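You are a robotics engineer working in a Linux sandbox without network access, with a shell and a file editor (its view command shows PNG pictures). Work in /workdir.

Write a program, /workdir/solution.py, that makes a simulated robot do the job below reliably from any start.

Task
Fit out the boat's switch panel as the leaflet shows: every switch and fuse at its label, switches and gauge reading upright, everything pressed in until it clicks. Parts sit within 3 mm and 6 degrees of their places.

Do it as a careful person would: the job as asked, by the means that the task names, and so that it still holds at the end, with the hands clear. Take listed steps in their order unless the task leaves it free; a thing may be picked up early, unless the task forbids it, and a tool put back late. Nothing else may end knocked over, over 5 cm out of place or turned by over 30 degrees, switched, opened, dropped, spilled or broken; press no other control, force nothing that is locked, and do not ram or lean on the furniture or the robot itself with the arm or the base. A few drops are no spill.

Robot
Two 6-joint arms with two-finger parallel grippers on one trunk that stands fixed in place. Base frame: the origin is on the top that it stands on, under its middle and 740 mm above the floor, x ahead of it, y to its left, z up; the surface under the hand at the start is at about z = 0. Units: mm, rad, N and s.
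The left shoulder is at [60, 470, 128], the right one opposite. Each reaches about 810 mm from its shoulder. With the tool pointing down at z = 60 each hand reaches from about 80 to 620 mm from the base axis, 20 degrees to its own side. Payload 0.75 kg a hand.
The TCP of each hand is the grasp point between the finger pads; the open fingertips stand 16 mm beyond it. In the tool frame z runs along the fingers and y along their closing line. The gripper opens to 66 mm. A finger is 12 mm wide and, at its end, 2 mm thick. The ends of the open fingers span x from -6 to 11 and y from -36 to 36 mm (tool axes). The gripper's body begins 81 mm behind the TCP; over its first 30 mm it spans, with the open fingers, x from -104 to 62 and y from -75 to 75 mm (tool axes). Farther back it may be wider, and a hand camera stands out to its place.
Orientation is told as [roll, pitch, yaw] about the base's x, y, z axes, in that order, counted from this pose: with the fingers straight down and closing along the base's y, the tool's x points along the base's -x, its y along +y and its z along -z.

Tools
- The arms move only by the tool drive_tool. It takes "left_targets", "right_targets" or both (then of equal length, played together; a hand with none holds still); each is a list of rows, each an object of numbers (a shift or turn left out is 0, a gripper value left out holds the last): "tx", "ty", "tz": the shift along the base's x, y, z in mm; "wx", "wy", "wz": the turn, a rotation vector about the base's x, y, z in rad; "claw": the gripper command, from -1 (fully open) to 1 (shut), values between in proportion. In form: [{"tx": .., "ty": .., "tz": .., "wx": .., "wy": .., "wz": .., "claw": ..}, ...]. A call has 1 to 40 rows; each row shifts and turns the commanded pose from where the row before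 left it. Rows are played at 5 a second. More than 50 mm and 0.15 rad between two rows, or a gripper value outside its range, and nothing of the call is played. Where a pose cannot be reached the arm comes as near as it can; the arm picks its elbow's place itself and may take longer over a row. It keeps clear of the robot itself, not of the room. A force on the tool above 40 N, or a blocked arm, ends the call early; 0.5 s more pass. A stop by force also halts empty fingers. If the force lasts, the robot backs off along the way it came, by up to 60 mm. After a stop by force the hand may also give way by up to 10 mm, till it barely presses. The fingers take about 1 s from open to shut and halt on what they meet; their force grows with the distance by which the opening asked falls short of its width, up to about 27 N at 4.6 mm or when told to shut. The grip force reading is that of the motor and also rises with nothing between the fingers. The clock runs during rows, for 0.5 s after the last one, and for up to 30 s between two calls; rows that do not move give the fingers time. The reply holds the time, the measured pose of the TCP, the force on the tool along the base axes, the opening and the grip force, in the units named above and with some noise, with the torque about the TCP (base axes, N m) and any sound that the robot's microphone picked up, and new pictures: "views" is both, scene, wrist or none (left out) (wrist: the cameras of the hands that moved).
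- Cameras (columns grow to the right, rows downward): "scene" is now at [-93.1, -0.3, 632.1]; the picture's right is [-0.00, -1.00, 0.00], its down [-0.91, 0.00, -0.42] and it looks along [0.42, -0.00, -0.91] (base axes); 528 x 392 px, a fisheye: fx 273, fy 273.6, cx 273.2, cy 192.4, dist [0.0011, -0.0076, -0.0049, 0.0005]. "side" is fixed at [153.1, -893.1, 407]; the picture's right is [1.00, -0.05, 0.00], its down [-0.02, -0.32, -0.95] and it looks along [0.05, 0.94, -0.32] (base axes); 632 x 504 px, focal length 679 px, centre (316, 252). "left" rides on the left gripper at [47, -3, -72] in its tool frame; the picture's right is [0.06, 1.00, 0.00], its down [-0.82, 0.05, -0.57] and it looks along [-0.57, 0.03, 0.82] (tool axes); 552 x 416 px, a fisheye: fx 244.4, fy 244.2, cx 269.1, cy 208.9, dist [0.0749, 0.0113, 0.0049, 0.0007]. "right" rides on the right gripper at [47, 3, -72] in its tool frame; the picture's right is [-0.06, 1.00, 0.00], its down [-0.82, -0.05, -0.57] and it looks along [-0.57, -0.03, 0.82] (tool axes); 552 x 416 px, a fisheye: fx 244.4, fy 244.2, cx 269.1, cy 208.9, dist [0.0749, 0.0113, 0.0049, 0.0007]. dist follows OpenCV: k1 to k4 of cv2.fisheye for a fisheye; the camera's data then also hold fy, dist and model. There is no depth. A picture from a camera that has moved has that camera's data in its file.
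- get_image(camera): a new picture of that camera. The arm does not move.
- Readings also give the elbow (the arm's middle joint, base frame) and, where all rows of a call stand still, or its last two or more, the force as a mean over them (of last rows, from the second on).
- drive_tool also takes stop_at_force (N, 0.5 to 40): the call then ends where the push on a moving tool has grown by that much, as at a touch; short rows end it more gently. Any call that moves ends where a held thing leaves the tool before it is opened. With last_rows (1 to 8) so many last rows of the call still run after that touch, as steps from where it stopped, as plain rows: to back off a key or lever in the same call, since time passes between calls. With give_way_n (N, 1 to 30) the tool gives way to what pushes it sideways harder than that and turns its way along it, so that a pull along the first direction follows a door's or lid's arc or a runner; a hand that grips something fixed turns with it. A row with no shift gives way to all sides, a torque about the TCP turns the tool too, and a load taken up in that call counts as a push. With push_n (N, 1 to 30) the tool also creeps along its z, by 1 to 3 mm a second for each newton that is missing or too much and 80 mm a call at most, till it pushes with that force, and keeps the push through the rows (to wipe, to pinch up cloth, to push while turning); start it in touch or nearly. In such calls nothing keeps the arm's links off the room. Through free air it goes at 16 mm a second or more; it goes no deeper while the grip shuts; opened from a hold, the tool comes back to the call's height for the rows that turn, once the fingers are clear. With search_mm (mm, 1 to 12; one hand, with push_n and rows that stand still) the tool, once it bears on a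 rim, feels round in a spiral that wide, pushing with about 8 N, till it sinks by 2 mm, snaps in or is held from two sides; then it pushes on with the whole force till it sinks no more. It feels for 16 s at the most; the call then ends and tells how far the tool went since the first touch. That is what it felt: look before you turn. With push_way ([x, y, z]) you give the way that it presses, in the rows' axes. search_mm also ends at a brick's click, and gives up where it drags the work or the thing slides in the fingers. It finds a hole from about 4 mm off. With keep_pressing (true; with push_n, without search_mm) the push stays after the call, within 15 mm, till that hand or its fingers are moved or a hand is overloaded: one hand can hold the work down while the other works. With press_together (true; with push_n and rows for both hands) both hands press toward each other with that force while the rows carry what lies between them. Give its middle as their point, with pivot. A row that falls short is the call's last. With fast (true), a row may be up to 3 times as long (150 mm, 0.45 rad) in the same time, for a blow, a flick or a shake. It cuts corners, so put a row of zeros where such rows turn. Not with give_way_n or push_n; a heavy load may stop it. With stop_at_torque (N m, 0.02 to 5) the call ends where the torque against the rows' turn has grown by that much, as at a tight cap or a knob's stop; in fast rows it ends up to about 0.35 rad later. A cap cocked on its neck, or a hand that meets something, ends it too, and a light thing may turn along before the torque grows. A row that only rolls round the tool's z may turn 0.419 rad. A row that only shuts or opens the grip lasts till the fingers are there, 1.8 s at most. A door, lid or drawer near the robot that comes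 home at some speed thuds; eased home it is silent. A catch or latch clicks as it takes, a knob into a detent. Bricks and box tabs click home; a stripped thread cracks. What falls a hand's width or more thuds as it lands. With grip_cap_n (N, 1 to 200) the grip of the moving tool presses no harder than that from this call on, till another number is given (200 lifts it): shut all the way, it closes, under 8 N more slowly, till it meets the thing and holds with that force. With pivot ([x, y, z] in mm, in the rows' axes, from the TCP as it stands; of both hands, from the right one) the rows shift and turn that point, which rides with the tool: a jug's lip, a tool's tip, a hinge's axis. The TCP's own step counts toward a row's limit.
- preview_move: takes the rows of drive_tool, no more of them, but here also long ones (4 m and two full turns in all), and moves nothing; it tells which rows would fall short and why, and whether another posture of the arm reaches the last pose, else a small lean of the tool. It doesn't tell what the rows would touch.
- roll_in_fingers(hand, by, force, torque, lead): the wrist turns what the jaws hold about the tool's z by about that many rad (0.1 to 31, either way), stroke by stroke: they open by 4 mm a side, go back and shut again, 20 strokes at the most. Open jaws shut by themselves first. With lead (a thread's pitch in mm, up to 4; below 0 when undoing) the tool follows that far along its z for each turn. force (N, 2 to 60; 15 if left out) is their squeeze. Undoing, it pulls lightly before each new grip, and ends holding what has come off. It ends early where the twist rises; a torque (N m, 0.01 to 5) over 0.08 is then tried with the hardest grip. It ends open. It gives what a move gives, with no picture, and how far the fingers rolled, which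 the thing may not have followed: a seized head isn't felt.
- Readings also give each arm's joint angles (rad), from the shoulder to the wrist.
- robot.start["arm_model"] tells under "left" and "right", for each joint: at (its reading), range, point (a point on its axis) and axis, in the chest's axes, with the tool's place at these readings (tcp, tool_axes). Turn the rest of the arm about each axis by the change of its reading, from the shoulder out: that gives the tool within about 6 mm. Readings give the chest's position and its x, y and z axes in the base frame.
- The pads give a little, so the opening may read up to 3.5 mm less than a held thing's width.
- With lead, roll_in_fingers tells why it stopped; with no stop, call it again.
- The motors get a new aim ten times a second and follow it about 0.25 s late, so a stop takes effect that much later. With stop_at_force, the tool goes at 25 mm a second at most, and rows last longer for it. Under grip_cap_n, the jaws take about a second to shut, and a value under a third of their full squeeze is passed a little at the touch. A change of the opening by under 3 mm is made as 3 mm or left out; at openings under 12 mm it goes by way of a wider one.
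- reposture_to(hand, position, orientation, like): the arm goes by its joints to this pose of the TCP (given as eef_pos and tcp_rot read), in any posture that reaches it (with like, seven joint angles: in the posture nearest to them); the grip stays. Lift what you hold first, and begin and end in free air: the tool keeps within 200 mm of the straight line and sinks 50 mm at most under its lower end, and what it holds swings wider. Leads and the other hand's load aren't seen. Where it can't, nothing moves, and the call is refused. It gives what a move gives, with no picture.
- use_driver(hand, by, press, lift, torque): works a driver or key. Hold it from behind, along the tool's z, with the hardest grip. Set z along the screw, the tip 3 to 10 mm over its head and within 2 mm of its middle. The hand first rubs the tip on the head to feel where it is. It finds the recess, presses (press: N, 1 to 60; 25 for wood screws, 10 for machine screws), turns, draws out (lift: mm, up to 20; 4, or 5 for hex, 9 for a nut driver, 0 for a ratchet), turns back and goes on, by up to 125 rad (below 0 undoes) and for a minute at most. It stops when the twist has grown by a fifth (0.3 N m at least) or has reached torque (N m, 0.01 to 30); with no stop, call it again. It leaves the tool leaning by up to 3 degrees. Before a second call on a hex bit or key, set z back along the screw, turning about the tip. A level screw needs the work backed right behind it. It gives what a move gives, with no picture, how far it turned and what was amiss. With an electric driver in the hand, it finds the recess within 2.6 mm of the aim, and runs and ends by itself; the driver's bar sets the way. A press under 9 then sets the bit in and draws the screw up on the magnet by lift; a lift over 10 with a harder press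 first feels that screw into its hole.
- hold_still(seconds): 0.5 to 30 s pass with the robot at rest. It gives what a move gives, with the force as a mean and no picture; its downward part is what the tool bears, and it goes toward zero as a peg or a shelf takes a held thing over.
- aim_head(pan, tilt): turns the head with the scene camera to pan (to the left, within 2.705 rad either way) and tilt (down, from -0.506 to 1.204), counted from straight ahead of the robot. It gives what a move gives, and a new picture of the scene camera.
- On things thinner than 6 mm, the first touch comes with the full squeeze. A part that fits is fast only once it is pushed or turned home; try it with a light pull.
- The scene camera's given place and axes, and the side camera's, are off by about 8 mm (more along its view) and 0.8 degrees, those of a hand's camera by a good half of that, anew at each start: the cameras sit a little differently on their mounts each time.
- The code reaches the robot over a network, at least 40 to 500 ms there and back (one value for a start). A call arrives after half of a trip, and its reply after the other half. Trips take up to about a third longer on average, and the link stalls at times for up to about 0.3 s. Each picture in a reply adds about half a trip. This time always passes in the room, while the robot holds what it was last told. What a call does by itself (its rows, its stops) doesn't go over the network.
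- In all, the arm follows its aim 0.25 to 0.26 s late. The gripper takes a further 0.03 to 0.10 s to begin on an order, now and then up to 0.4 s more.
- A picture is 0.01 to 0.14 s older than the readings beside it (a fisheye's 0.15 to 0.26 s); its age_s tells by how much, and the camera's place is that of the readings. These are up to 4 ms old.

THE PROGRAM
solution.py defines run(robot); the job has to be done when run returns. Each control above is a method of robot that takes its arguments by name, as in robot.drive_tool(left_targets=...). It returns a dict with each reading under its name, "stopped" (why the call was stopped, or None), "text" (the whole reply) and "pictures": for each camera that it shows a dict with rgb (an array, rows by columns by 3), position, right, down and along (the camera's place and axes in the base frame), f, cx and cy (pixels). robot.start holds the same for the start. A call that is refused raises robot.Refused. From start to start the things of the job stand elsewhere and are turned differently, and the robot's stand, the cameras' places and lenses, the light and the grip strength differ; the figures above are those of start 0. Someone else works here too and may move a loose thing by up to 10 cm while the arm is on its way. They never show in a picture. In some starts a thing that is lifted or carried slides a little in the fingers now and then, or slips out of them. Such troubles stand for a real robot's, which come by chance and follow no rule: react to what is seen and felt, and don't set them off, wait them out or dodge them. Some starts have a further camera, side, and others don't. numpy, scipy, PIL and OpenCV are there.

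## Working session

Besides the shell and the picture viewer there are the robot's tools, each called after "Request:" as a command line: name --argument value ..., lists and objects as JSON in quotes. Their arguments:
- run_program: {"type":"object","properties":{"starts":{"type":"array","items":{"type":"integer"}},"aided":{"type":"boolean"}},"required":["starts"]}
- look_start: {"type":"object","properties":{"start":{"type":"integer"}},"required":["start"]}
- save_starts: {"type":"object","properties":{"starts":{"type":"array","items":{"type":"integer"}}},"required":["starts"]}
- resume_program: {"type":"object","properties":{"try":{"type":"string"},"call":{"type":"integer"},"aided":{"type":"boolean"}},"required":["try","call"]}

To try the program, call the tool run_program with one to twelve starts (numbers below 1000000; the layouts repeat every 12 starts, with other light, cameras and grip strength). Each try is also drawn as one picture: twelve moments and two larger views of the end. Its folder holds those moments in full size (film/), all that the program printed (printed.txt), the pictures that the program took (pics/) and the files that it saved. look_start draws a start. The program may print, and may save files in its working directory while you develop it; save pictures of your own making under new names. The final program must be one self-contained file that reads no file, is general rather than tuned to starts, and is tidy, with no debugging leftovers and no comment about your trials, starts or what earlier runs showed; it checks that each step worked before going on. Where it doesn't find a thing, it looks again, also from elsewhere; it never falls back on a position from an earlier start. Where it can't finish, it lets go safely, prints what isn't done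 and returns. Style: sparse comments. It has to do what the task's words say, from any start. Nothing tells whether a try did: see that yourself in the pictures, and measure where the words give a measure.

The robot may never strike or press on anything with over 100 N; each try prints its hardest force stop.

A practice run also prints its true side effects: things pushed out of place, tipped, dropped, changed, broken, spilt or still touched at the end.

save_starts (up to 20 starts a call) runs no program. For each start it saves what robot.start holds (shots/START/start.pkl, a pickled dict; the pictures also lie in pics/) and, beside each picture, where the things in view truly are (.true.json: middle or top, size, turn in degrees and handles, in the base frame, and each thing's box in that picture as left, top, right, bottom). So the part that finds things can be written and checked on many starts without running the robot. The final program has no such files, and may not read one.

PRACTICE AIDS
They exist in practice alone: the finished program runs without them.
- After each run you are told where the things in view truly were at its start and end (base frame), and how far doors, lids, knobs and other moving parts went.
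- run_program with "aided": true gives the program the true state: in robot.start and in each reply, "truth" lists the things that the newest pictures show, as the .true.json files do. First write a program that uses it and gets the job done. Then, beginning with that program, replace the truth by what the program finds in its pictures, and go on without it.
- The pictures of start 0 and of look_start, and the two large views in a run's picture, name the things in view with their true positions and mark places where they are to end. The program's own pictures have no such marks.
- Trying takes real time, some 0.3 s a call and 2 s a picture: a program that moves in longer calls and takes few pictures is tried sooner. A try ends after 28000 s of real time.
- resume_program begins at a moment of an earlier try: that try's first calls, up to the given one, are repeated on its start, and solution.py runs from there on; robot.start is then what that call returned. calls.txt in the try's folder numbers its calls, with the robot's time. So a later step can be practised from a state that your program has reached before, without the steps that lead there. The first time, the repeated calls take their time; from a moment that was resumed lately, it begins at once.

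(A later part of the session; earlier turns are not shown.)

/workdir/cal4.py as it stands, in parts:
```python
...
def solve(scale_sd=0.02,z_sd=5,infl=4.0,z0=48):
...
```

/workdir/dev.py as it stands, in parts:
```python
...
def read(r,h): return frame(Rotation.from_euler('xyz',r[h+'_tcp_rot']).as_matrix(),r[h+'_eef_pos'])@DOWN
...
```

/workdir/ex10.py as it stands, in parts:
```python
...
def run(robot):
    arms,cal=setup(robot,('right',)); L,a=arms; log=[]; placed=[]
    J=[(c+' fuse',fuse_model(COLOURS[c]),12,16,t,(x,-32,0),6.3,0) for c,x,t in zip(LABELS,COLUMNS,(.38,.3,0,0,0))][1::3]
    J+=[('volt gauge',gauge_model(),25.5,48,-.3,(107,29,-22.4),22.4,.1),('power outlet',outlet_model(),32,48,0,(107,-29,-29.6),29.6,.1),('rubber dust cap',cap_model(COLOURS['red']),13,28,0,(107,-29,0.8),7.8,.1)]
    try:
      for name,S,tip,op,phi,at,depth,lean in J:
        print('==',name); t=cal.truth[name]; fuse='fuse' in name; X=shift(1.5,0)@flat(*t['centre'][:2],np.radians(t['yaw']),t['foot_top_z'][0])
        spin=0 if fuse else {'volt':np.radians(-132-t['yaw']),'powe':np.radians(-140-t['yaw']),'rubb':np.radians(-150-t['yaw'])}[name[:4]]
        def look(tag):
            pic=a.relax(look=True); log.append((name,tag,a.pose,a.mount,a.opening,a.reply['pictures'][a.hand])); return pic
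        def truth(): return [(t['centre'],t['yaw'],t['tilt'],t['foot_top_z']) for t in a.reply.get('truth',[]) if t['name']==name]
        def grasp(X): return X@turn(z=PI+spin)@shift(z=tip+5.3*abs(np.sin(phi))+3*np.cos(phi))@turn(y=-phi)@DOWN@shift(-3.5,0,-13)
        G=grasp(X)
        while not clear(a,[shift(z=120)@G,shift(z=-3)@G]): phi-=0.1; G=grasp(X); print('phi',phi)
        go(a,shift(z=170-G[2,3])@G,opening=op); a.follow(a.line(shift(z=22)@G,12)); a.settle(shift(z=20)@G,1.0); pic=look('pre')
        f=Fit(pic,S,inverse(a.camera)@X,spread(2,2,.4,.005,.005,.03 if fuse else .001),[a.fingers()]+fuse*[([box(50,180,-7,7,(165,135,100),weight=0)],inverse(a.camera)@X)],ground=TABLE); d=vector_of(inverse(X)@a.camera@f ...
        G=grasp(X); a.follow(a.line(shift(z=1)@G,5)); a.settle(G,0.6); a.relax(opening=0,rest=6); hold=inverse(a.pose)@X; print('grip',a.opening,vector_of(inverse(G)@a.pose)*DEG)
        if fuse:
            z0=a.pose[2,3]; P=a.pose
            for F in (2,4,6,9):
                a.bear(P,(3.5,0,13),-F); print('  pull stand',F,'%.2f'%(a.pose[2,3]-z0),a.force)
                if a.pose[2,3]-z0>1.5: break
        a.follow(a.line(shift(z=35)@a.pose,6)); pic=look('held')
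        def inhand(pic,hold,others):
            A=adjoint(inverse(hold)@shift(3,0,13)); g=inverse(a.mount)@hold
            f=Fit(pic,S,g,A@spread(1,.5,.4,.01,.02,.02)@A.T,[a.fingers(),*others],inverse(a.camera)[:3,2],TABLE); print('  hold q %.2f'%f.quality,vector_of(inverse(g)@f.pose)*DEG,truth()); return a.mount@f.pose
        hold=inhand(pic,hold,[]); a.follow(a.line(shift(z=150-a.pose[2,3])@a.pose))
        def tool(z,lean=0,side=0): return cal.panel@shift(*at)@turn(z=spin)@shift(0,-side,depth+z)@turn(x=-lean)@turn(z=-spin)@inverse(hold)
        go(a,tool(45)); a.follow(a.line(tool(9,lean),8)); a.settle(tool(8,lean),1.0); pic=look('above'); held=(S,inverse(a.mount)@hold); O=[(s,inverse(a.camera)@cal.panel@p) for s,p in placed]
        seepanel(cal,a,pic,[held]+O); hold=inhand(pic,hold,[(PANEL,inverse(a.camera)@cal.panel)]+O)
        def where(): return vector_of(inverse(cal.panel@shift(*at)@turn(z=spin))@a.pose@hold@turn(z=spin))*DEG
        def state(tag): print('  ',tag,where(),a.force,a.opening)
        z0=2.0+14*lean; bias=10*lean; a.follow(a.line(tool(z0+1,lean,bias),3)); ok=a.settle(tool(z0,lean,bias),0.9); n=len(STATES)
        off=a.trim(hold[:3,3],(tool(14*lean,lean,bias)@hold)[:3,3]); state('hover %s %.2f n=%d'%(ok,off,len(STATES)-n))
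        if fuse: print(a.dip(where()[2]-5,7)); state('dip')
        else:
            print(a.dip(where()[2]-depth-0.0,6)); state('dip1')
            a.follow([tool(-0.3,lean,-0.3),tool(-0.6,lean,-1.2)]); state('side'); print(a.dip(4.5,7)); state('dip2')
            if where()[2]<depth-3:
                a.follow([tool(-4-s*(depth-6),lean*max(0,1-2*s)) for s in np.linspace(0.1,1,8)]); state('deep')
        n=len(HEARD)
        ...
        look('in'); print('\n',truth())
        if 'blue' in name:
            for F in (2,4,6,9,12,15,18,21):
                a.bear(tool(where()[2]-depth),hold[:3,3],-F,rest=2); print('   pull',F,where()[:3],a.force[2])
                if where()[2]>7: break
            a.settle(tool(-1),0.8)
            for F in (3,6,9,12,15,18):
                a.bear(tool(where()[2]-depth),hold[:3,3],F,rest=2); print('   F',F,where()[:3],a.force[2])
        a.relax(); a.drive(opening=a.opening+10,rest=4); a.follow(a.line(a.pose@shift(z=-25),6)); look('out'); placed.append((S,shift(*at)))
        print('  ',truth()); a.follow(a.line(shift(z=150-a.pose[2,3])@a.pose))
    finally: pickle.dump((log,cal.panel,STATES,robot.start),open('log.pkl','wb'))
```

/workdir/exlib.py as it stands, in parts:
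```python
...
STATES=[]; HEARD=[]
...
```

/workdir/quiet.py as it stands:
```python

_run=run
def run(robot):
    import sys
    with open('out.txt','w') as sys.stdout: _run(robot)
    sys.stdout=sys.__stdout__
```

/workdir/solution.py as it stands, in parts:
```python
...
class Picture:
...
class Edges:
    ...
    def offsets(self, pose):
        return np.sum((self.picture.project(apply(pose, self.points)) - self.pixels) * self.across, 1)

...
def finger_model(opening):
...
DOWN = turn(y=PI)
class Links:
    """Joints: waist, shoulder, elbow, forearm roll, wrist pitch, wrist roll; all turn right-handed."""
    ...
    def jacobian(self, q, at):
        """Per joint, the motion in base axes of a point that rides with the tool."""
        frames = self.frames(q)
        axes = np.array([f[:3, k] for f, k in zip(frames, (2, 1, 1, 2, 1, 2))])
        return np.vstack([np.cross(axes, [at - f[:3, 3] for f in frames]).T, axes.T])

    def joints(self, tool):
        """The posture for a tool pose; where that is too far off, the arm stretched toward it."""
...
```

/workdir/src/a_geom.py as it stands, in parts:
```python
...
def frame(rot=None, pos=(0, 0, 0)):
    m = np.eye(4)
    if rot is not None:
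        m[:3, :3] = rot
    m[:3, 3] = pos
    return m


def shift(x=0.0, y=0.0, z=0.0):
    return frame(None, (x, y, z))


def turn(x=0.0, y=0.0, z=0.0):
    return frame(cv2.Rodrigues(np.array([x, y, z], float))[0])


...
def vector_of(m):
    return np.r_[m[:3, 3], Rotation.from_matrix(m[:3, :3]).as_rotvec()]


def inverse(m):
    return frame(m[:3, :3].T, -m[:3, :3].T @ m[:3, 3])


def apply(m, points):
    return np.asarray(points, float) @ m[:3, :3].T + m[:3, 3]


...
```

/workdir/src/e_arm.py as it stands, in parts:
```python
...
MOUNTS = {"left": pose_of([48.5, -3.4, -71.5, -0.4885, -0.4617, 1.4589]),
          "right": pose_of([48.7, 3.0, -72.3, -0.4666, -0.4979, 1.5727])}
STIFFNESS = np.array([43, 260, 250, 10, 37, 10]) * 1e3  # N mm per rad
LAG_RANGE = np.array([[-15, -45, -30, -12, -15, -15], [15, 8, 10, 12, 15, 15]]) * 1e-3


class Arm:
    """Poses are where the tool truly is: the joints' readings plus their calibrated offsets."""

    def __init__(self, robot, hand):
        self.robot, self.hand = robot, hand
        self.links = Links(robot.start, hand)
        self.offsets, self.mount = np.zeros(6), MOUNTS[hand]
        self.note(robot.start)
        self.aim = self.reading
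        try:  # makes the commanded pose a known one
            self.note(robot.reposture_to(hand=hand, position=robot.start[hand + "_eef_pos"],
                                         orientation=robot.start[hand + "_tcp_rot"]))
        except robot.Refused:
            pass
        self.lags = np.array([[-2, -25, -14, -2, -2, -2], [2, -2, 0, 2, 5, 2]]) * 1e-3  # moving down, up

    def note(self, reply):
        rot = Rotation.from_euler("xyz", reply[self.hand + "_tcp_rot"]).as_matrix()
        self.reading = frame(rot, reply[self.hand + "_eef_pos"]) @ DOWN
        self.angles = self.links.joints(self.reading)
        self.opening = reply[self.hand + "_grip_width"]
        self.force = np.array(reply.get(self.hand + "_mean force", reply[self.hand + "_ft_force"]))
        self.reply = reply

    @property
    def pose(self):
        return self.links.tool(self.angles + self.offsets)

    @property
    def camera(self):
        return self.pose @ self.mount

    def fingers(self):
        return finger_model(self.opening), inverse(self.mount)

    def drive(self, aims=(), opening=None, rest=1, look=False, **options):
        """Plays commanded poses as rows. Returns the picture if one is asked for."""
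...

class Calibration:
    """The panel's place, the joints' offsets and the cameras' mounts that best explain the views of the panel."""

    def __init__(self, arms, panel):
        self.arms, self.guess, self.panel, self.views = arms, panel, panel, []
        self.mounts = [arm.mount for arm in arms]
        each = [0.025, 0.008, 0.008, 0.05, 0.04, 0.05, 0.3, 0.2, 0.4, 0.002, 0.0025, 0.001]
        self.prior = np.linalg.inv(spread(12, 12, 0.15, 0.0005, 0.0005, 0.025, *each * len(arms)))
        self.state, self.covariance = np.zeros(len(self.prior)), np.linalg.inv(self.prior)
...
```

View /workdir/v/a.png

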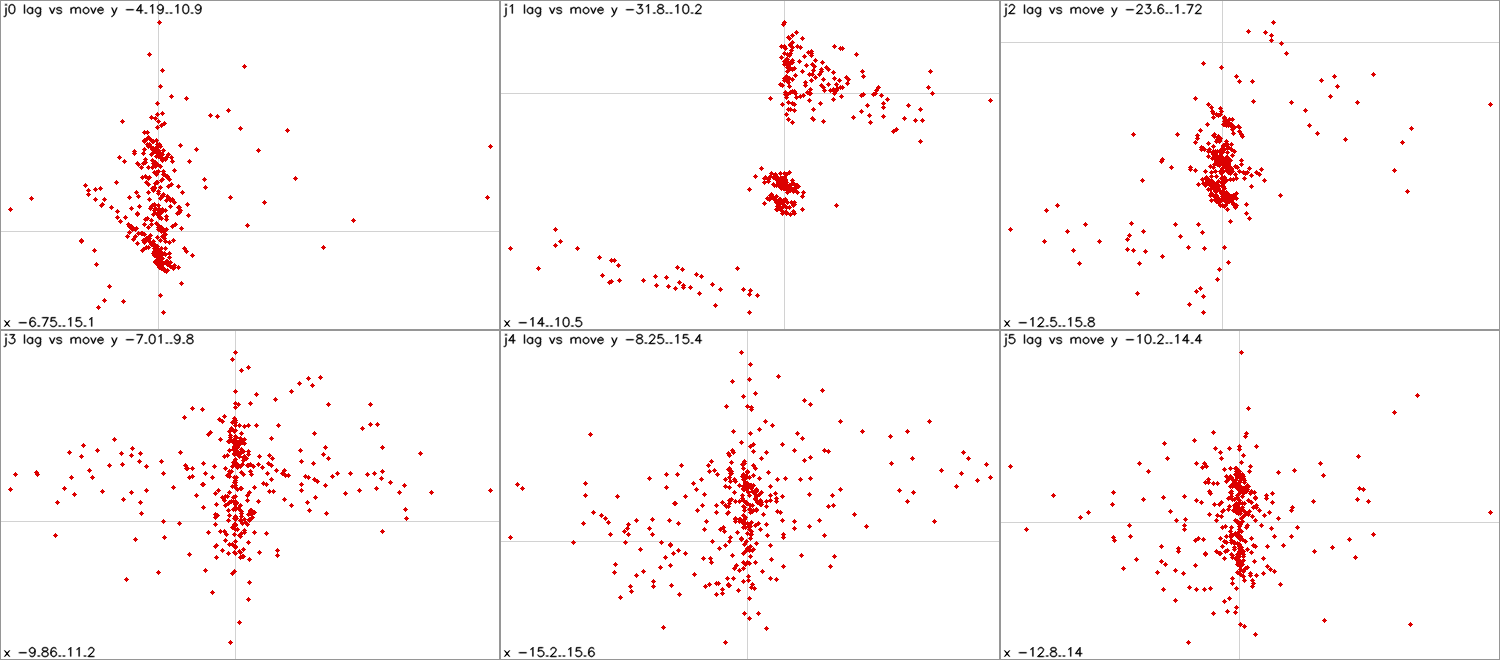

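```bash
cd /workdir && python - <<'E'
s=open('src/e_arm.py').read()
a=s.index("STIFFNESS ="); b=s.index("class Calibration")
new='''STIFFNESS = np.array([43, 260, 250, 10, 37, 10]) * 1e3  # N mm per rad
JOINTS = np.arange(6)


class Arm:
    """Poses are where the tool truly is: the joints' readings plus their calibrated offsets."""

    def __init__(self, robot, hand):
        self.robot, self.hand = robot, hand
        self.links = Links(robot.start, hand)
        self.offsets, self.mount, self.sounds = np.zeros(6), MOUNTS[hand], []
        self.lags = np.array([[-0.5, -26, -17, 0, 0, -0.5], [0.5, -2, -5, 0, 3.5, 0.5]]) * 1e-3  # turning back, forth
        self.vague = np.ones((2, 6))
        self.note(robot.start)
        self.aim = self.reading
        try:  # makes the commanded pose a known one
            self.note(robot.reposture_to(hand=hand, position=robot.start[hand + "_eef_pos"],
                                         orientation=robot.start[hand + "_tcp_rot"]))
        except robot.Refused:
            pass

    def note(self, reply):
        rot = Rotation.from_euler("xyz", reply[self.hand + "_tcp_rot"]).as_matrix()
        self.reading = frame(rot, reply[self.hand + "_eef_pos"]) @ DOWN
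        at, q = self.reading[:3, 3], self.links.joints(self.reading)
        q += np.clip(np.delete(reply[self.hand + "_joint angles"], 2) - q, -0.004, 0.004) / 2
        self.angles = q + np.linalg.pinv(self.links.jacobian(q, at)[:3]) @ (at - self.links.tool(q)[:3, 3])
        self.opening = reply[self.hand + "_grip_width"]
        self.force = np.array(reply.get(self.hand + "_mean force", reply[self.hand + "_ft_force"]))
        self.sounds.append(str(reply.get("heard") or ""))
        self.reply = reply

    @property
    def pose(self):
        return self.links.tool(self.angles + self.offsets)

    @property
    def camera(self):
        return self.pose @ self.mount

    def fingers(self):
        return finger_model(self.opening), inverse(self.mount)

    def drive(self, aims=(), opening=None, rest=1, look=False, **options):
        """Plays commanded joint angles as rows. Returns the picture if one is asked for."""
        rows = []
        for aim in map(self.links.tool, aims):
            move = between(self.aim, aim)
            n = 1 + int(max(np.linalg.norm(move[:3]) / 48, np.linalg.norm(move[3:]) / 0.145))
            rows += [dict(zip(ROW, (move / n).tolist()))] * n
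            self.aim = aim
        rows += [{}] * rest
        if opening is not None:
            rows = [dict(row, claw=float(np.clip(1 - opening / 33, -1, 1))) for row in rows]
        while rows:
            part, rows = rows[:40], rows[40:]
            self.note(self.robot.drive_tool(**{self.hand + "_targets": part}, **options,
                                            views="wrist" if look and not rows else "none"))
            if self.reply["stopped"]:
                self.aim = self.reading
                break
        if look:
            return Picture(self.reply["pictures"][self.hand]) if self.hand in self.reply["pictures"] else self.look()

    def look(self):
        return self.drive(look=True)

    def learn(self, moved):
        """Takes in how far the joints that have just turned freely came to rest from their commands."""
        side, sure = (moved > 0).astype(int), np.abs(moved) > 0.003
        gain = sure * self.vague[side, JOINTS] / (1 + self.vague[side, JOINTS])
        news = gain * np.clip(self.links.joints(self.aim) - self.angles - self.lags[side, JOINTS], -0.01, 0.01)
        alike = np.array([1, 0, 0.2, 1, 1, 1])
        self.lags[side, JOINTS] += news
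        self.lags[1 - side, JOINTS] += alike * news
        self.vague[side, JOINTS] *= 1 - gain
        self.vague[1 - side, JOINTS] *= 1 - alike * gain
        self.vague += 0.01

    def follow(self, poses, free=True, **options):
        """Moves through true poses, each joint led by the lag that friction gives it."""
        first = last = self.angles
        lag, aims, way = self.links.joints(self.aim) - first, [], np.zeros(6)
        for pose in poses:
            q = self.links.joints(pose) - self.offsets
            share = np.clip(np.abs(q - last) / 0.002, 0, 1)
            lag = lag + share * (np.where(q > last, self.lags[1], self.lags[0]) - lag)
            way = (q - last) + way * (way * (q - last) > 0)
            aims.append(q + lag)
            last = q
        picture = self.drive(aims, **options)
        self.vague = np.minimum(self.vague + 3 * np.abs(last - first).max(), 1.5)
        if free and not self.reply["stopped"]:
            self.learn(way * (np.abs(way) > 0.012))
        return picture

    def line(self, goal, step=25.0, angle=0.1):
        start = self.pose
        move = between(start, goal)
        n = 1 + int(max(np.linalg.norm(move[:3]) / step, np.linalg.norm(move[3:]) / angle))
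        return [frame((turn(*move[3:] * s) @ start)[:3, :3], start[:3, 3] + move[:3] * s) for s in np.arange(1, n + 1) / n]

    def relax(self, **options):
        """Takes the strain out of the joints, so that they do not creep."""
        return self.drive([self.angles + self.lags.mean(0)], **options)

    def step(self, change, **options):
        """Turns joints by small angles. As they stick, the light ones take a run-up and the shoulder lifts first."""
        before, rest, wanted = self.angles, self.lags.mean(0), self.angles + change
        short = (change != 0) & (np.abs(change) < 0.008)
        way = np.where(short & np.isin(JOINTS, (1, 2)), 1, np.sign(change))
        run_up = short * way * np.array([0.005, 0.006, 0.006, 0.009, 0.009, 0.009]) + short * (way != np.sign(change)) * -change
        lag = np.where(way == 0, rest, self.lags[(way > 0).astype(int), JOINTS])
        back = before - run_up + np.where(short, self.lags[(way < 0).astype(int), JOINTS], rest)
        self.drive([back, back] * short.any() + [wanted + lag], **options)
        if not self.reply["stopped"]:
            self.learn(np.where(short, way, change))

    def settle(self, goal, within=1.0, tries=6):
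        """Closes in on a nearby pose, to within so many mm at the fingertips."""
        wanted = self.links.joints(goal) - self.offsets
        for attempt in range(tries + 1):
            error = wanted - self.angles
            slopes = self.links.jacobian(self.angles, apply(self.pose, (0, 0, 25))) * np.repeat([1, 60], 3)[:, None]
            miss, shares = np.linalg.norm(slopes @ error), np.abs(error) * np.linalg.norm(slopes, axis=0)
            if miss < within or attempt == tries or self.reply["stopped"]:
                return miss
            self.step(error * (shares > min(0.6 * within, 0.7 * shares.max())))

    def trim(self, point, target, within=0.25, tries=12):
        """Aims the wrist so that lowering the shoulder alone brings a point of the tool onto a target."""
        for attempt in range(tries + 1):
            at = apply(self.pose, point)
            slopes = self.links.jacobian(self.angles + self.offsets, at)[:3]
            change = np.zeros(6)
            change[[1, 3, 4]] = np.linalg.solve(slopes[:, [1, 3, 4]], target - at)
            change[1] = 0
            off = np.abs(change) * np.linalg.norm(slopes[:2], axis=0)
            wrong = off > within * (1 + attempt / tries)
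            if not wrong.any() or attempt == tries or self.reply["stopped"]:
                return np.linalg.norm(off)
            self.step(change * wrong)

    def dip(self, depth, beyond=0.0):
        """Lowers the hand by the shoulder alone, by so many mm and an angle beyond."""
        lever = -self.links.jacobian(self.angles, self.pose[:3, 3])[2, 1]
        q, change = self.angles + self.lags.mean(0), depth / lever + beyond
        q[1] = self.angles[1] + self.lags[1, 1]
        self.drive([q + (JOINTS == 1) * change * share for share in (0.6, 0.85, 1)])

    def bear(self, pose, point, forces, **options):
        """Holds a pose while a point of the tool exerts one force after the other."""
        q = self.links.joints(pose) - self.offsets
        strains = np.asarray(forces) @ self.links.jacobian(q, apply(self.links.tool(q), point))[:3] / STIFFNESS
        lags = self.lags.mean(0) + np.clip(strains / 0.004, -1, 1) * (self.lags[1] - self.lags[0]) / 2
        self.drive(q + lags + strains, **options)


'''
s=s[:a]+'ROW = ("tx", "ty", "tz", "wx", "wy", "wz")\n'+new+s[b:]
open('src/e_arm.py','w').write(s)
s=open('src/a_geom.py').read()
s=s.replace('''def apply(''','''def between(start, goal):
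    """The shift and the turn, both in base axes, from one pose to another."""
    return np.r_[goal[:3, 3] - start[:3, 3], vector_of(goal @ inverse(start))[3:]]


def apply(''')
open('src/a_geom.py','w').write(s)
s=open('ex10.py').read()
s=s.replace("[1::3]","").replace("(x,-32,0),6.3,0)","(x,-32,1),7,0)").replace("(107,29,-22.4),22.4","(107,29,-24),24").replace("25.5,48","27,48").replace("(107,-29,-29.6),29.6","(107,-29,-30),30")
a=s.index("        if fuse:\n            z0=a.pose"); b=s.index("        a.follow(a.line(shift(z=35)")
s=s[:a]+s[b:]
s=s.replace("a.settle(shift(z=20)@G,1.0)","a.settle(shift(z=20)@G,2.0)").replace("a.settle(G,0.6)","a.settle(G,1.0)").replace("a.settle(tool(8,lean),1.0)","a.settle(tool(8,lean),2.0)")
a=s.index("        z0=2.0+14*lean"); b=s.index("        a.relax(); a.drive(opening=a.opening+10")
s=s[:a]+'''        bias=7*lean; P=hold[:3,3]; ax=cal.panel@turn(z=spin)
        for attempt in range(6):
            z0=4+14*lean; n=len(STATES); a.follow(a.line(tool(z0,lean,bias),3)); ok=a.settle(tool(z0,lean,bias),1.4); n1=len(STATES)
            off=a.trim(P,(tool(-1.5*fuse,lean,bias)@hold)[:3,3]); state('hover %.1f %.2f n=%d+%d'%(ok,off,n1-n,len(STATES)-n1))
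            a.dip(where()[2]-depth,0.008 if fuse else 0.012); state('dip')
            if not fuse and where()[2]>depth-3:
                a.bear(tool(where()[2]-depth,lean,0),P,[ax[:3,:3]@(0,s,-6) for s in (.5,1,1.5,2)]); state('side')
            if where()[2]<depth-(0.8 if fuse else 2.5): break
        if not fuse: z=where()[2]-depth; a.follow([tool(z+s*(2-depth-z),lean*max(0,1-2*s)) for s in np.linspace(0.1,1,8)],free=False); state('deep')
        n=len(HEARD); z=lambda:where()[2]-depth
        for F in (6,10,14,18):
            a.bear(tool(z()),P,[(0,0,-F)],rest=2); print('   F',F,where(),a.force[2])
            if len(HEARD)>n: break
        for k in range(8):
            if len(HEARD)>n: break
            e=-where()[:2]; d=[(np.sign(e[0]),0),(0,np.sign(e[1]))][k//2%2] if k%2==0 else -np.array(d); F=(14,18)[k//4]; L=(6,9)[k//4]*(1 if d[0] else .5)
            a.bear(tool(z()),P,[ax[:3,:3]@(d[0]*L*s,d[1]*L*s,-F) for s in np.linspace(0,1,6)],rest=1); print('   w',d,where(),a.force[2])
'''+s[b:]
open('ex12.py','w').write(s)
E
cat src/[a-e]_*.py exlib.py ex12.py quiet.py > solution.py
```

```text
(no output)
```

Request:
run_program --starts '[0]' --aided true

```text
start 0: the program crashed; ended at 56 s after 14 calls; force stops 0; side effects: none; picture: runs/021_start0/film.png
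truly, at the start (base frame, mm): red rocker switch middle [89.0, 114.0, 18.0], turned -53.0 degrees; white rocker switch middle [100.0, 169.0, 18.0], turned -85.0 degrees; blue rocker switch middle [118.0, 238.0, 18.0], turned -56.0 degrees; green rocker switch middle [321.0, 84.0, 18.0], turned -105.0 degrees; yellow rocker switch middle [329.0, 135.0, 18.0], turned -108.0 degrees; orange fuse middle [214.0, -266.0, 17.0], turned -94.0 degrees; purple fuse middle [281.0, -271.0, 17.0], turned -94.0 degrees; red fuse middle [146.0, -262.0, 17.0], turned -94.0 degrees; yellow fuse middle [248.0, -269.0, 17.0], turned -94.0 degrees; blue fuse middle [180.0, -264.0, 17.0], turned -94.0 degrees; volt gauge middle [164.0, -344.0, 17.0], turned -104.0 degrees; power outlet middle [223.0, -339.0, 20.0], turned -101.0 degrees; rubber dust cap middle [336.0, -349.0, 12.0], turned -66.0 degrees; switch panel leaflet middle [488.0, -34.0, 133.0], turned -96.0 degrees; fuse stand middle [214.0, -266.0, 7.0], turned -4.0 degrees
truly, at the end (base frame, mm): red rocker switch middle [89.0, 114.0, 18.0], turned -53.0 degrees; white rocker switch middle [100.0, 169.0, 18.0], turned -85.0 degrees; blue rocker switch middle [118.0, 238.0, 18.0], turned -56.0 degrees; green rocker switch middle [321.0, 84.0, 18.0], turned -105.0 degrees; yellow rocker switch middle [329.0, 135.0, 18.0], turned -108.0 degrees; orange fuse middle [214.0, -266.0, 17.0], turned -94.0 degrees; purple fuse middle [281.0, -271.0, 17.0], turned -94.0 degrees; red fuse middle [146.0, -262.0, 17.0], turned -94.0 degrees; yellow fuse middle [248.0, -269.0, 17.0], turned -94.0 degrees; blue fuse middle [180.0, -264.0, 17.0], turned -94.0 degrees; volt gauge middle [164.0, -344.0, 17.0], turned -104.0 degrees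; power outlet middle [223.0, -339.0, 20.0], turned -101.0 degrees; rubber dust cap middle [336.0, -349.0, 12.0], turned -66.0 degrees; fuse stand middle [214.0, -266.0, 7.0], turned -4.0 degrees; switch panel leaflet middle [488.0, -34.0, 133.0], turned -96.0 degrees
Traceback (most recent call last):
  File "solution.py", line 799, in run
    with open('out.txt','w') as sys.stdout: _run(robot)
                                            ~~~~^^^^^^^
  File "solution.py", line 762, in run
    go(a,shift(z=170-G[2,3])@G,opening=op); a.follow(a.line(shift(z=22)@G,12)); a.settle(shift(z=20)@G,2.0); pic=look('pre')
                                                                                ~~~~~~~~^^^^^^^^^^^^^^^^^^^
  File "solution.py", line 624, in settle
    self.step(error * (shares > min(0.6 * within, 0.7 * shares.max())))
    ~~~~~~~~~^^^^^^^^^^^^^^^^^^^^^^^^^^^^^^^^^^^^^^^^^^^^^^^^^^^^^^^^^^
  File "solution.py", line 611, in step
    self.drive([back, back] * short.any() + [wanted + lag], **options)
               ~~~~~~~~~~~~~^~~~~~~~~~~~~
TypeError: can't multiply sequence by non-int of type 'numpy.bool'
```

```bash
cd /workdir && cat runs/021_start0/out.txt | tr -s ' ' | cut -c1-200 | grep -v "^panel\|hold q\|^pre"
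```

```text
[ 0.38 0.38 -0.3 -1.57 -0.28 -5.07]
== orange fuse
```

```bash
cd /workdir && ls && wc -l src/*.py && cat src/a_geom.py src/d_kin.py src/e_arm.py
```

```text
base0.py
cal1.pkl
cal1.py
cal2.py
cal3.py
cal4.py
dev.py
ex10.py
ex11.py
ex12.py
ex2.py
ex3.py
ex4.py
ex5.py
ex6.py
ex7.py
ex8.py
ex9.py
exlib.py
explore.py
k1.py
k2.py
k3.py
k4.py
k5.py
kin0.py
ld.py
m_fing.py
m_fing2.py
m_fing3.py
m_panel.py
m_panel2.py
m_parts.py
m_parts2.py
mont.py
mount0.pkl
panel0.pkl
panel1.pkl
pics
plot.py
quiet.py
runs
shots
solution.py
src
start0
t1.py
t2.py
t3.py
t4.py
t5.py
t6.py
t7.py
t8.py
v
vis0.py
zoom.py
   81 src/a_geom.py
  235 src/b_vision.py
  121 src/c_models.py
   53 src/d_kin.py
  207 src/e_arm.py
  697 total
"""Fits out the boat's switch panel: switches, then fuses, then gauge, outlet and dust cap."""
import itertools

import cv2
import numpy as np
from scipy.ndimage import convolve1d, gaussian_filter1d
from scipy.optimize import least_squares
from scipy.spatial.transform import Rotation

PI = np.pi
HANDS = ("left", "right")


# ---------------------------------------------------------------- poses (4 x 4, mm and rad)

def frame(rot=None, pos=(0, 0, 0)):
    m = np.eye(4)
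    if rot is not None:
        m[:3, :3] = rot
    m[:3, 3] = pos
    return m


def shift(x=0.0, y=0.0, z=0.0):
    return frame(None, (x, y, z))


def turn(x=0.0, y=0.0, z=0.0):
    return frame(cv2.Rodrigues(np.array([x, y, z], float))[0])


def flat(x, y, yaw, z=0.0):
    return shift(x, y, z) @ turn(z=yaw)


def pose_of(v):
    return shift(*v[:3]) @ turn(*v[3:])


def vector_of(m):
    return np.r_[m[:3, 3], Rotation.from_matrix(m[:3, :3]).as_rotvec()]


def inverse(m):
    return frame(m[:3, :3].T, -m[:3, :3].T @ m[:3, 3])


def between(start, goal):
    """The shift and the turn, both in base axes, from one pose to another."""
    return np.r_[goal[:3, 3] - start[:3, 3], vector_of(goal @ inverse(start))[3:]]


def apply(m, points):
    return np.asarray(points, float) @ m[:3, :3].T + m[:3, 3]


def yaw_of(m):
    return np.arctan2(m[1, 0] - m[0, 1], m[0, 0] + m[1, 1])


def tilt_of(m):
    return np.arccos(np.clip(m[2, 2], -1, 1))


def wrap(angle, period=2 * PI):
    return (angle + period / 2) % period - period / 2


def unit(v):
    return v / (np.linalg.norm(v, axis=-1, keepdims=True) + 1e-12)


def adjoint(m):
    """Takes a small motion given in the frame m to the frame that m is given in."""
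    rot, (x, y, z) = m[:3, :3], m[:3, 3]
    return np.block([[rot, np.array([[0, -z, y], [z, 0, -x], [-y, x, 0]]) @ rot], [np.zeros((3, 3)), rot]])


def spread(*sigmas):
    return np.diag(np.square(sigmas))


# ---------------------------------------------------------------- an arm's geometry

DOWN = turn(y=PI)


class Links:
    """Joints: waist, shoulder, elbow, forearm roll, wrist pitch, wrist roll; all turn right-handed."""

    def __init__(self, start, hand):
        model = start["arm_model"][hand]
        points = np.array(model["point"]) + start["chest position"]
        self.shoulder = points[1]
        upper = points[3] - points[1]
        self.upper, self.fore = np.linalg.norm(upper), np.linalg.norm(points[5] - points[3])
        self.hand = np.linalg.norm(np.add(model["tcp"], start["chest position"]) - points[5])
        out = np.cross(model["axis"][1], (0, 0, 1))
        self.crank = np.arctan2(upper @ out, upper[2]) - model["at"][1]
        self.limits = np.delete(np.array(model["range"]), 2, 0)

    def frames(self, q):
        waist = frame(None, self.shoulder) @ turn(z=q[0])
        shoulder = waist @ turn(y=q[1])
        elbow = shoulder @ shift(self.upper * np.sin(self.crank), 0, self.upper * np.cos(self.crank)) @ turn(y=q[2])
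        forearm = elbow @ shift(z=self.fore) @ turn(z=q[3])
        wrist = forearm @ turn(y=q[4])
        return waist, shoulder, elbow, forearm, wrist, wrist @ turn(z=q[5]) @ shift(z=self.hand)

    def tool(self, q):
        return self.frames(q)[-1]

    def jacobian(self, q, at):
        """Per joint, the motion in base axes of a point that rides with the tool."""
        frames = self.frames(q)
        axes = np.array([f[:3, k] for f, k in zip(frames, (2, 1, 1, 2, 1, 2))])
        return np.vstack([np.cross(axes, [at - f[:3, 3] for f in frames]).T, axes.T])

    def joints(self, tool):
        """The posture for a tool pose; where that is too far off, the arm stretched toward it."""
        x, y, z = tool[:3, 3] - self.hand * tool[:3, 2] - self.shoulder
        span = np.sqrt(x * x + y * y + z * z)
        bend = np.arccos(np.clip((span ** 2 - self.upper ** 2 - self.fore ** 2) / (2 * self.upper * self.fore), -1, 1))
        lean = np.arctan2(np.hypot(x, y), z) - np.arctan2(self.fore * np.sin(bend), self.upper + self.fore * np.cos(bend))
        waist = np.arctan2(y, x)
        rest = (turn(z=waist) @ turn(y=lean + bend))[:3, :3].T @ tool[:3, :3]
        return np.array([waist, lean - self.crank, bend + self.crank, np.arctan2(rest[1, 2], rest[0, 2]),
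                         np.arccos(np.clip(rest[2, 2], -1, 1)), np.arctan2(rest[2, 1], -rest[2, 0])])

    def slack(self, tool):
        """How far, in rad, a pose lies from the joints' ends and from the stretched arm or wrist."""
        q = self.joints(tool)
        return min((q - self.limits[:, 0]).min(), (self.limits[:, 1] - q).min(), q[2] - self.crank - 0.3, q[4] - 0.15)


# ---------------------------------------------------------------- moving an arm

MOUNTS = {"left": pose_of([48.5, -3.4, -71.5, -0.4885, -0.4617, 1.4589]),
          "right": pose_of([48.7, 3.0, -72.3, -0.4666, -0.4979, 1.5727])}
ROW = ("tx", "ty", "tz", "wx", "wy", "wz")
STIFFNESS = np.array([43, 260, 250, 10, 37, 10]) * 1e3  # N mm per rad
JOINTS = np.arange(6)


class Arm:
    """Poses are where the tool truly is: the joints' readings plus their calibrated offsets."""

    def __init__(self, robot, hand):
        self.robot, self.hand = robot, hand
        self.links = Links(robot.start, hand)
        self.offsets, self.mount, self.sounds = np.zeros(6), MOUNTS[hand], []
        self.lags = np.array([[-0.5, -26, -17, 0, 0, -0.5], [0.5, -2, -5, 0, 3.5, 0.5]]) * 1e-3  # turning back, forth
        self.vague = np.ones((2, 6))
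        self.note(robot.start)
        self.aim = self.reading
        try:  # makes the commanded pose a known one
            self.note(robot.reposture_to(hand=hand, position=robot.start[hand + "_eef_pos"],
                                         orientation=robot.start[hand + "_tcp_rot"]))
        except robot.Refused:
            pass

    def note(self, reply):
        rot = Rotation.from_euler("xyz", reply[self.hand + "_tcp_rot"]).as_matrix()
        self.reading = frame(rot, reply[self.hand + "_eef_pos"]) @ DOWN
        at, q = self.reading[:3, 3], self.links.joints(self.reading)
        q += np.clip(np.delete(reply[self.hand + "_joint angles"], 2) - q, -0.004, 0.004) / 2
        self.angles = q + np.linalg.pinv(self.links.jacobian(q, at)[:3]) @ (at - self.links.tool(q)[:3, 3])
        self.opening = reply[self.hand + "_grip_width"]
        self.force = np.array(reply.get(self.hand + "_mean force", reply[self.hand + "_ft_force"]))
        self.sounds.append(str(reply.get("heard") or ""))
        self.reply = reply

    @property
    def pose(self):
        return self.links.tool(self.angles + self.offsets)

    @property
    def camera(self):
        return self.pose @ self.mount

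    def fingers(self):
        return finger_model(self.opening), inverse(self.mount)

    def drive(self, aims=(), opening=None, rest=1, look=False, **options):
        """Plays commanded joint angles as rows. Returns the picture if one is asked for."""
        rows = []
        for aim in map(self.links.tool, aims):
            move = between(self.aim, aim)
            n = 1 + int(max(np.linalg.norm(move[:3]) / 48, np.linalg.norm(move[3:]) / 0.145))
            rows += [dict(zip(ROW, (move / n).tolist()))] * n
            self.aim = aim
        rows += [{}] * rest
        if opening is not None:
            rows = [dict(row, claw=float(np.clip(1 - opening / 33, -1, 1))) for row in rows]
        while rows:
            part, rows = rows[:40], rows[40:]
            self.note(self.robot.drive_tool(**{self.hand + "_targets": part}, **options,
                                            views="wrist" if look and not rows else "none"))
            if self.reply["stopped"]:
                self.aim = self.reading
                break
        if look:
            return Picture(self.reply["pictures"][self.hand]) if self.hand in self.reply["pictures"] else self.look()

    def look(self):
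        return self.drive(look=True)

    def learn(self, moved):
        """Takes in how far the joints that have just turned freely came to rest from their commands."""
        side, sure = (moved > 0).astype(int), np.abs(moved) > 0.003
        gain = sure * self.vague[side, JOINTS] / (1 + self.vague[side, JOINTS])
        news = gain * np.clip(self.links.joints(self.aim) - self.angles - self.lags[side, JOINTS], -0.01, 0.01)
        alike = np.array([1, 0, 0.2, 1, 1, 1])
        self.lags[side, JOINTS] += news
        self.lags[1 - side, JOINTS] += alike * news
        self.vague[side, JOINTS] *= 1 - gain
        self.vague[1 - side, JOINTS] *= 1 - alike * gain
        self.vague += 0.01

    def follow(self, poses, free=True, **options):
        """Moves through true poses, each joint led by the lag that friction gives it."""
        first = last = self.angles
        lag, aims, way = self.links.joints(self.aim) - first, [], np.zeros(6)
        for pose in poses:
            q = self.links.joints(pose) - self.offsets
            share = np.clip(np.abs(q - last) / 0.002, 0, 1)
            lag = lag + share * (np.where(q > last, self.lags[1], self.lags[0]) - lag)
            way = (q - last) + way * (way * (q - last) > 0)
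            aims.append(q + lag)
            last = q
        picture = self.drive(aims, **options)
        self.vague = np.minimum(self.vague + 3 * np.abs(last - first).max(), 1.5)
        if free and not self.reply["stopped"]:
            self.learn(way * (np.abs(way) > 0.012))
        return picture

    def line(self, goal, step=25.0, angle=0.1):
        start = self.pose
        move = between(start, goal)
        n = 1 + int(max(np.linalg.norm(move[:3]) / step, np.linalg.norm(move[3:]) / angle))
        return [frame((turn(*move[3:] * s) @ start)[:3, :3], start[:3, 3] + move[:3] * s) for s in np.arange(1, n + 1) / n]

    def relax(self, **options):
        """Takes the strain out of the joints, so that they do not creep."""
        return self.drive([self.angles + self.lags.mean(0)], **options)

    def step(self, change, **options):
        """Turns joints by small angles. As they stick, the light ones take a run-up and the shoulder lifts first."""
        before, rest, wanted = self.angles, self.lags.mean(0), self.angles + change
        short = (change != 0) & (np.abs(change) < 0.008)
        way = np.where(short & np.isin(JOINTS, (1, 2)), 1, np.sign(change))
        run_up = short * way * np.array([0.005, 0.006, 0.006, 0.009, 0.009, 0.009]) + short * (way != np.sign(change)) * -change
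        lag = np.where(way == 0, rest, self.lags[(way > 0).astype(int), JOINTS])
        back = before - run_up + np.where(short, self.lags[(way < 0).astype(int), JOINTS], rest)
        self.drive([back, back] * short.any() + [wanted + lag], **options)
        if not self.reply["stopped"]:
            self.learn(np.where(short, way, change))

    def settle(self, goal, within=1.0, tries=6):
        """Closes in on a nearby pose, to within so many mm at the fingertips."""
        wanted = self.links.joints(goal) - self.offsets
        for attempt in range(tries + 1):
            error = wanted - self.angles
            slopes = self.links.jacobian(self.angles, apply(self.pose, (0, 0, 25))) * np.repeat([1, 60], 3)[:, None]
            miss, shares = np.linalg.norm(slopes @ error), np.abs(error) * np.linalg.norm(slopes, axis=0)
            if miss < within or attempt == tries or self.reply["stopped"]:
                return miss
            self.step(error * (shares > min(0.6 * within, 0.7 * shares.max())))

    def trim(self, point, target, within=0.25, tries=12):
        """Aims the wrist so that lowering the shoulder alone brings a point of the tool onto a target."""
        for attempt in range(tries + 1):
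            at = apply(self.pose, point)
            slopes = self.links.jacobian(self.angles + self.offsets, at)[:3]
            change = np.zeros(6)
            change[[1, 3, 4]] = np.linalg.solve(slopes[:, [1, 3, 4]], target - at)
            change[1] = 0
            off = np.abs(change) * np.linalg.norm(slopes[:2], axis=0)
            wrong = off > within * (1 + attempt / tries)
            if not wrong.any() or attempt == tries or self.reply["stopped"]:
                return np.linalg.norm(off)
            self.step(change * wrong)

    def dip(self, depth, beyond=0.0):
        """Lowers the hand by the shoulder alone, by so many mm and an angle beyond."""
        lever = -self.links.jacobian(self.angles, self.pose[:3, 3])[2, 1]
        q, change = self.angles + self.lags.mean(0), depth / lever + beyond
        q[1] = self.angles[1] + self.lags[1, 1]
        self.drive([q + (JOINTS == 1) * change * share for share in (0.6, 0.85, 1)])

    def bear(self, pose, point, forces, **options):
        """Holds a pose while a point of the tool exerts one force after the other."""
        q = self.links.joints(pose) - self.offsets
        strains = np.asarray(forces) @ self.links.jacobian(q, apply(self.links.tool(q), point))[:3] / STIFFNESS
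        lags = self.lags.mean(0) + np.clip(strains / 0.004, -1, 1) * (self.lags[1] - self.lags[0]) / 2
        self.drive(q + lags + strains, **options)


class Calibration:
    """The panel's place, the joints' offsets and the cameras' mounts that best explain the views of the panel."""

    def __init__(self, arms, panel):
        self.arms, self.guess, self.panel, self.views = arms, panel, panel, []
        self.mounts = [arm.mount for arm in arms]
        each = [0.025, 0.008, 0.008, 0.05, 0.04, 0.05, 0.3, 0.2, 0.4, 0.002, 0.0025, 0.001]
        self.prior = np.linalg.inv(spread(12, 12, 0.15, 0.0005, 0.0005, 0.025, *each * len(arms)))
        self.state, self.covariance = np.zeros(len(self.prior)), np.linalg.inv(self.prior)

    def slopes(self, arm, angles):
        """The camera's pose, and how each unknown moves it against the panel."""
        k, into = 6 + 12 * self.arms.index(arm), adjoint(inverse(self.panel))
        tool = arm.links.tool(angles + arm.offsets)
        slopes = np.zeros((6, len(self.state)))
        slopes[:, :6] = -np.eye(6)
        slopes[:, k:k + 6] = into @ arm.links.jacobian(angles + arm.offsets, np.zeros(3))
        slopes[:, k + 6:k + 12] = into @ adjoint(tool)
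        return tool @ arm.mount, slopes

    def doubt(self, arm):
        slopes = self.slopes(arm, arm.angles)[1]
        return slopes @ self.covariance @ slopes.T

    def add(self, arm, fit):
        to_tool = adjoint(inverse(fit.pose) @ inverse(arm.mount))
        noise = 3 * np.linalg.inv(fit.information + 1e-6 * np.eye(6))
        noise += to_tool @ spread(0.2, 0.2, 0.2, 0.001, 0.001, 0.001) @ to_tool.T
        self.views.append((arm, arm.angles, fit.pose, np.linalg.inv(noise)))
        for step in range(3):
            normal, pull = self.prior.copy(), -self.prior @ self.state
            for viewer, angles, seen, weight in self.views:
                camera, slopes = self.slopes(viewer, angles)
                error = vector_of(inverse(self.panel) @ camera @ seen)
                if step:
                    weight = weight / (1 + error @ weight @ error / 25)
                normal += slopes.T @ weight @ slopes
                pull -= slopes.T @ weight @ error
            self.covariance = np.linalg.inv(normal)
            self.state += self.covariance @ pull
            self.panel = self.guess @ pose_of(self.state[:6])
            for each, mount, own in zip(self.arms, self.mounts, self.state[6:].reshape(-1, 12)):
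                each.offsets, each.mount = own[:6].copy(), pose_of(own[6:]) @ mount
```

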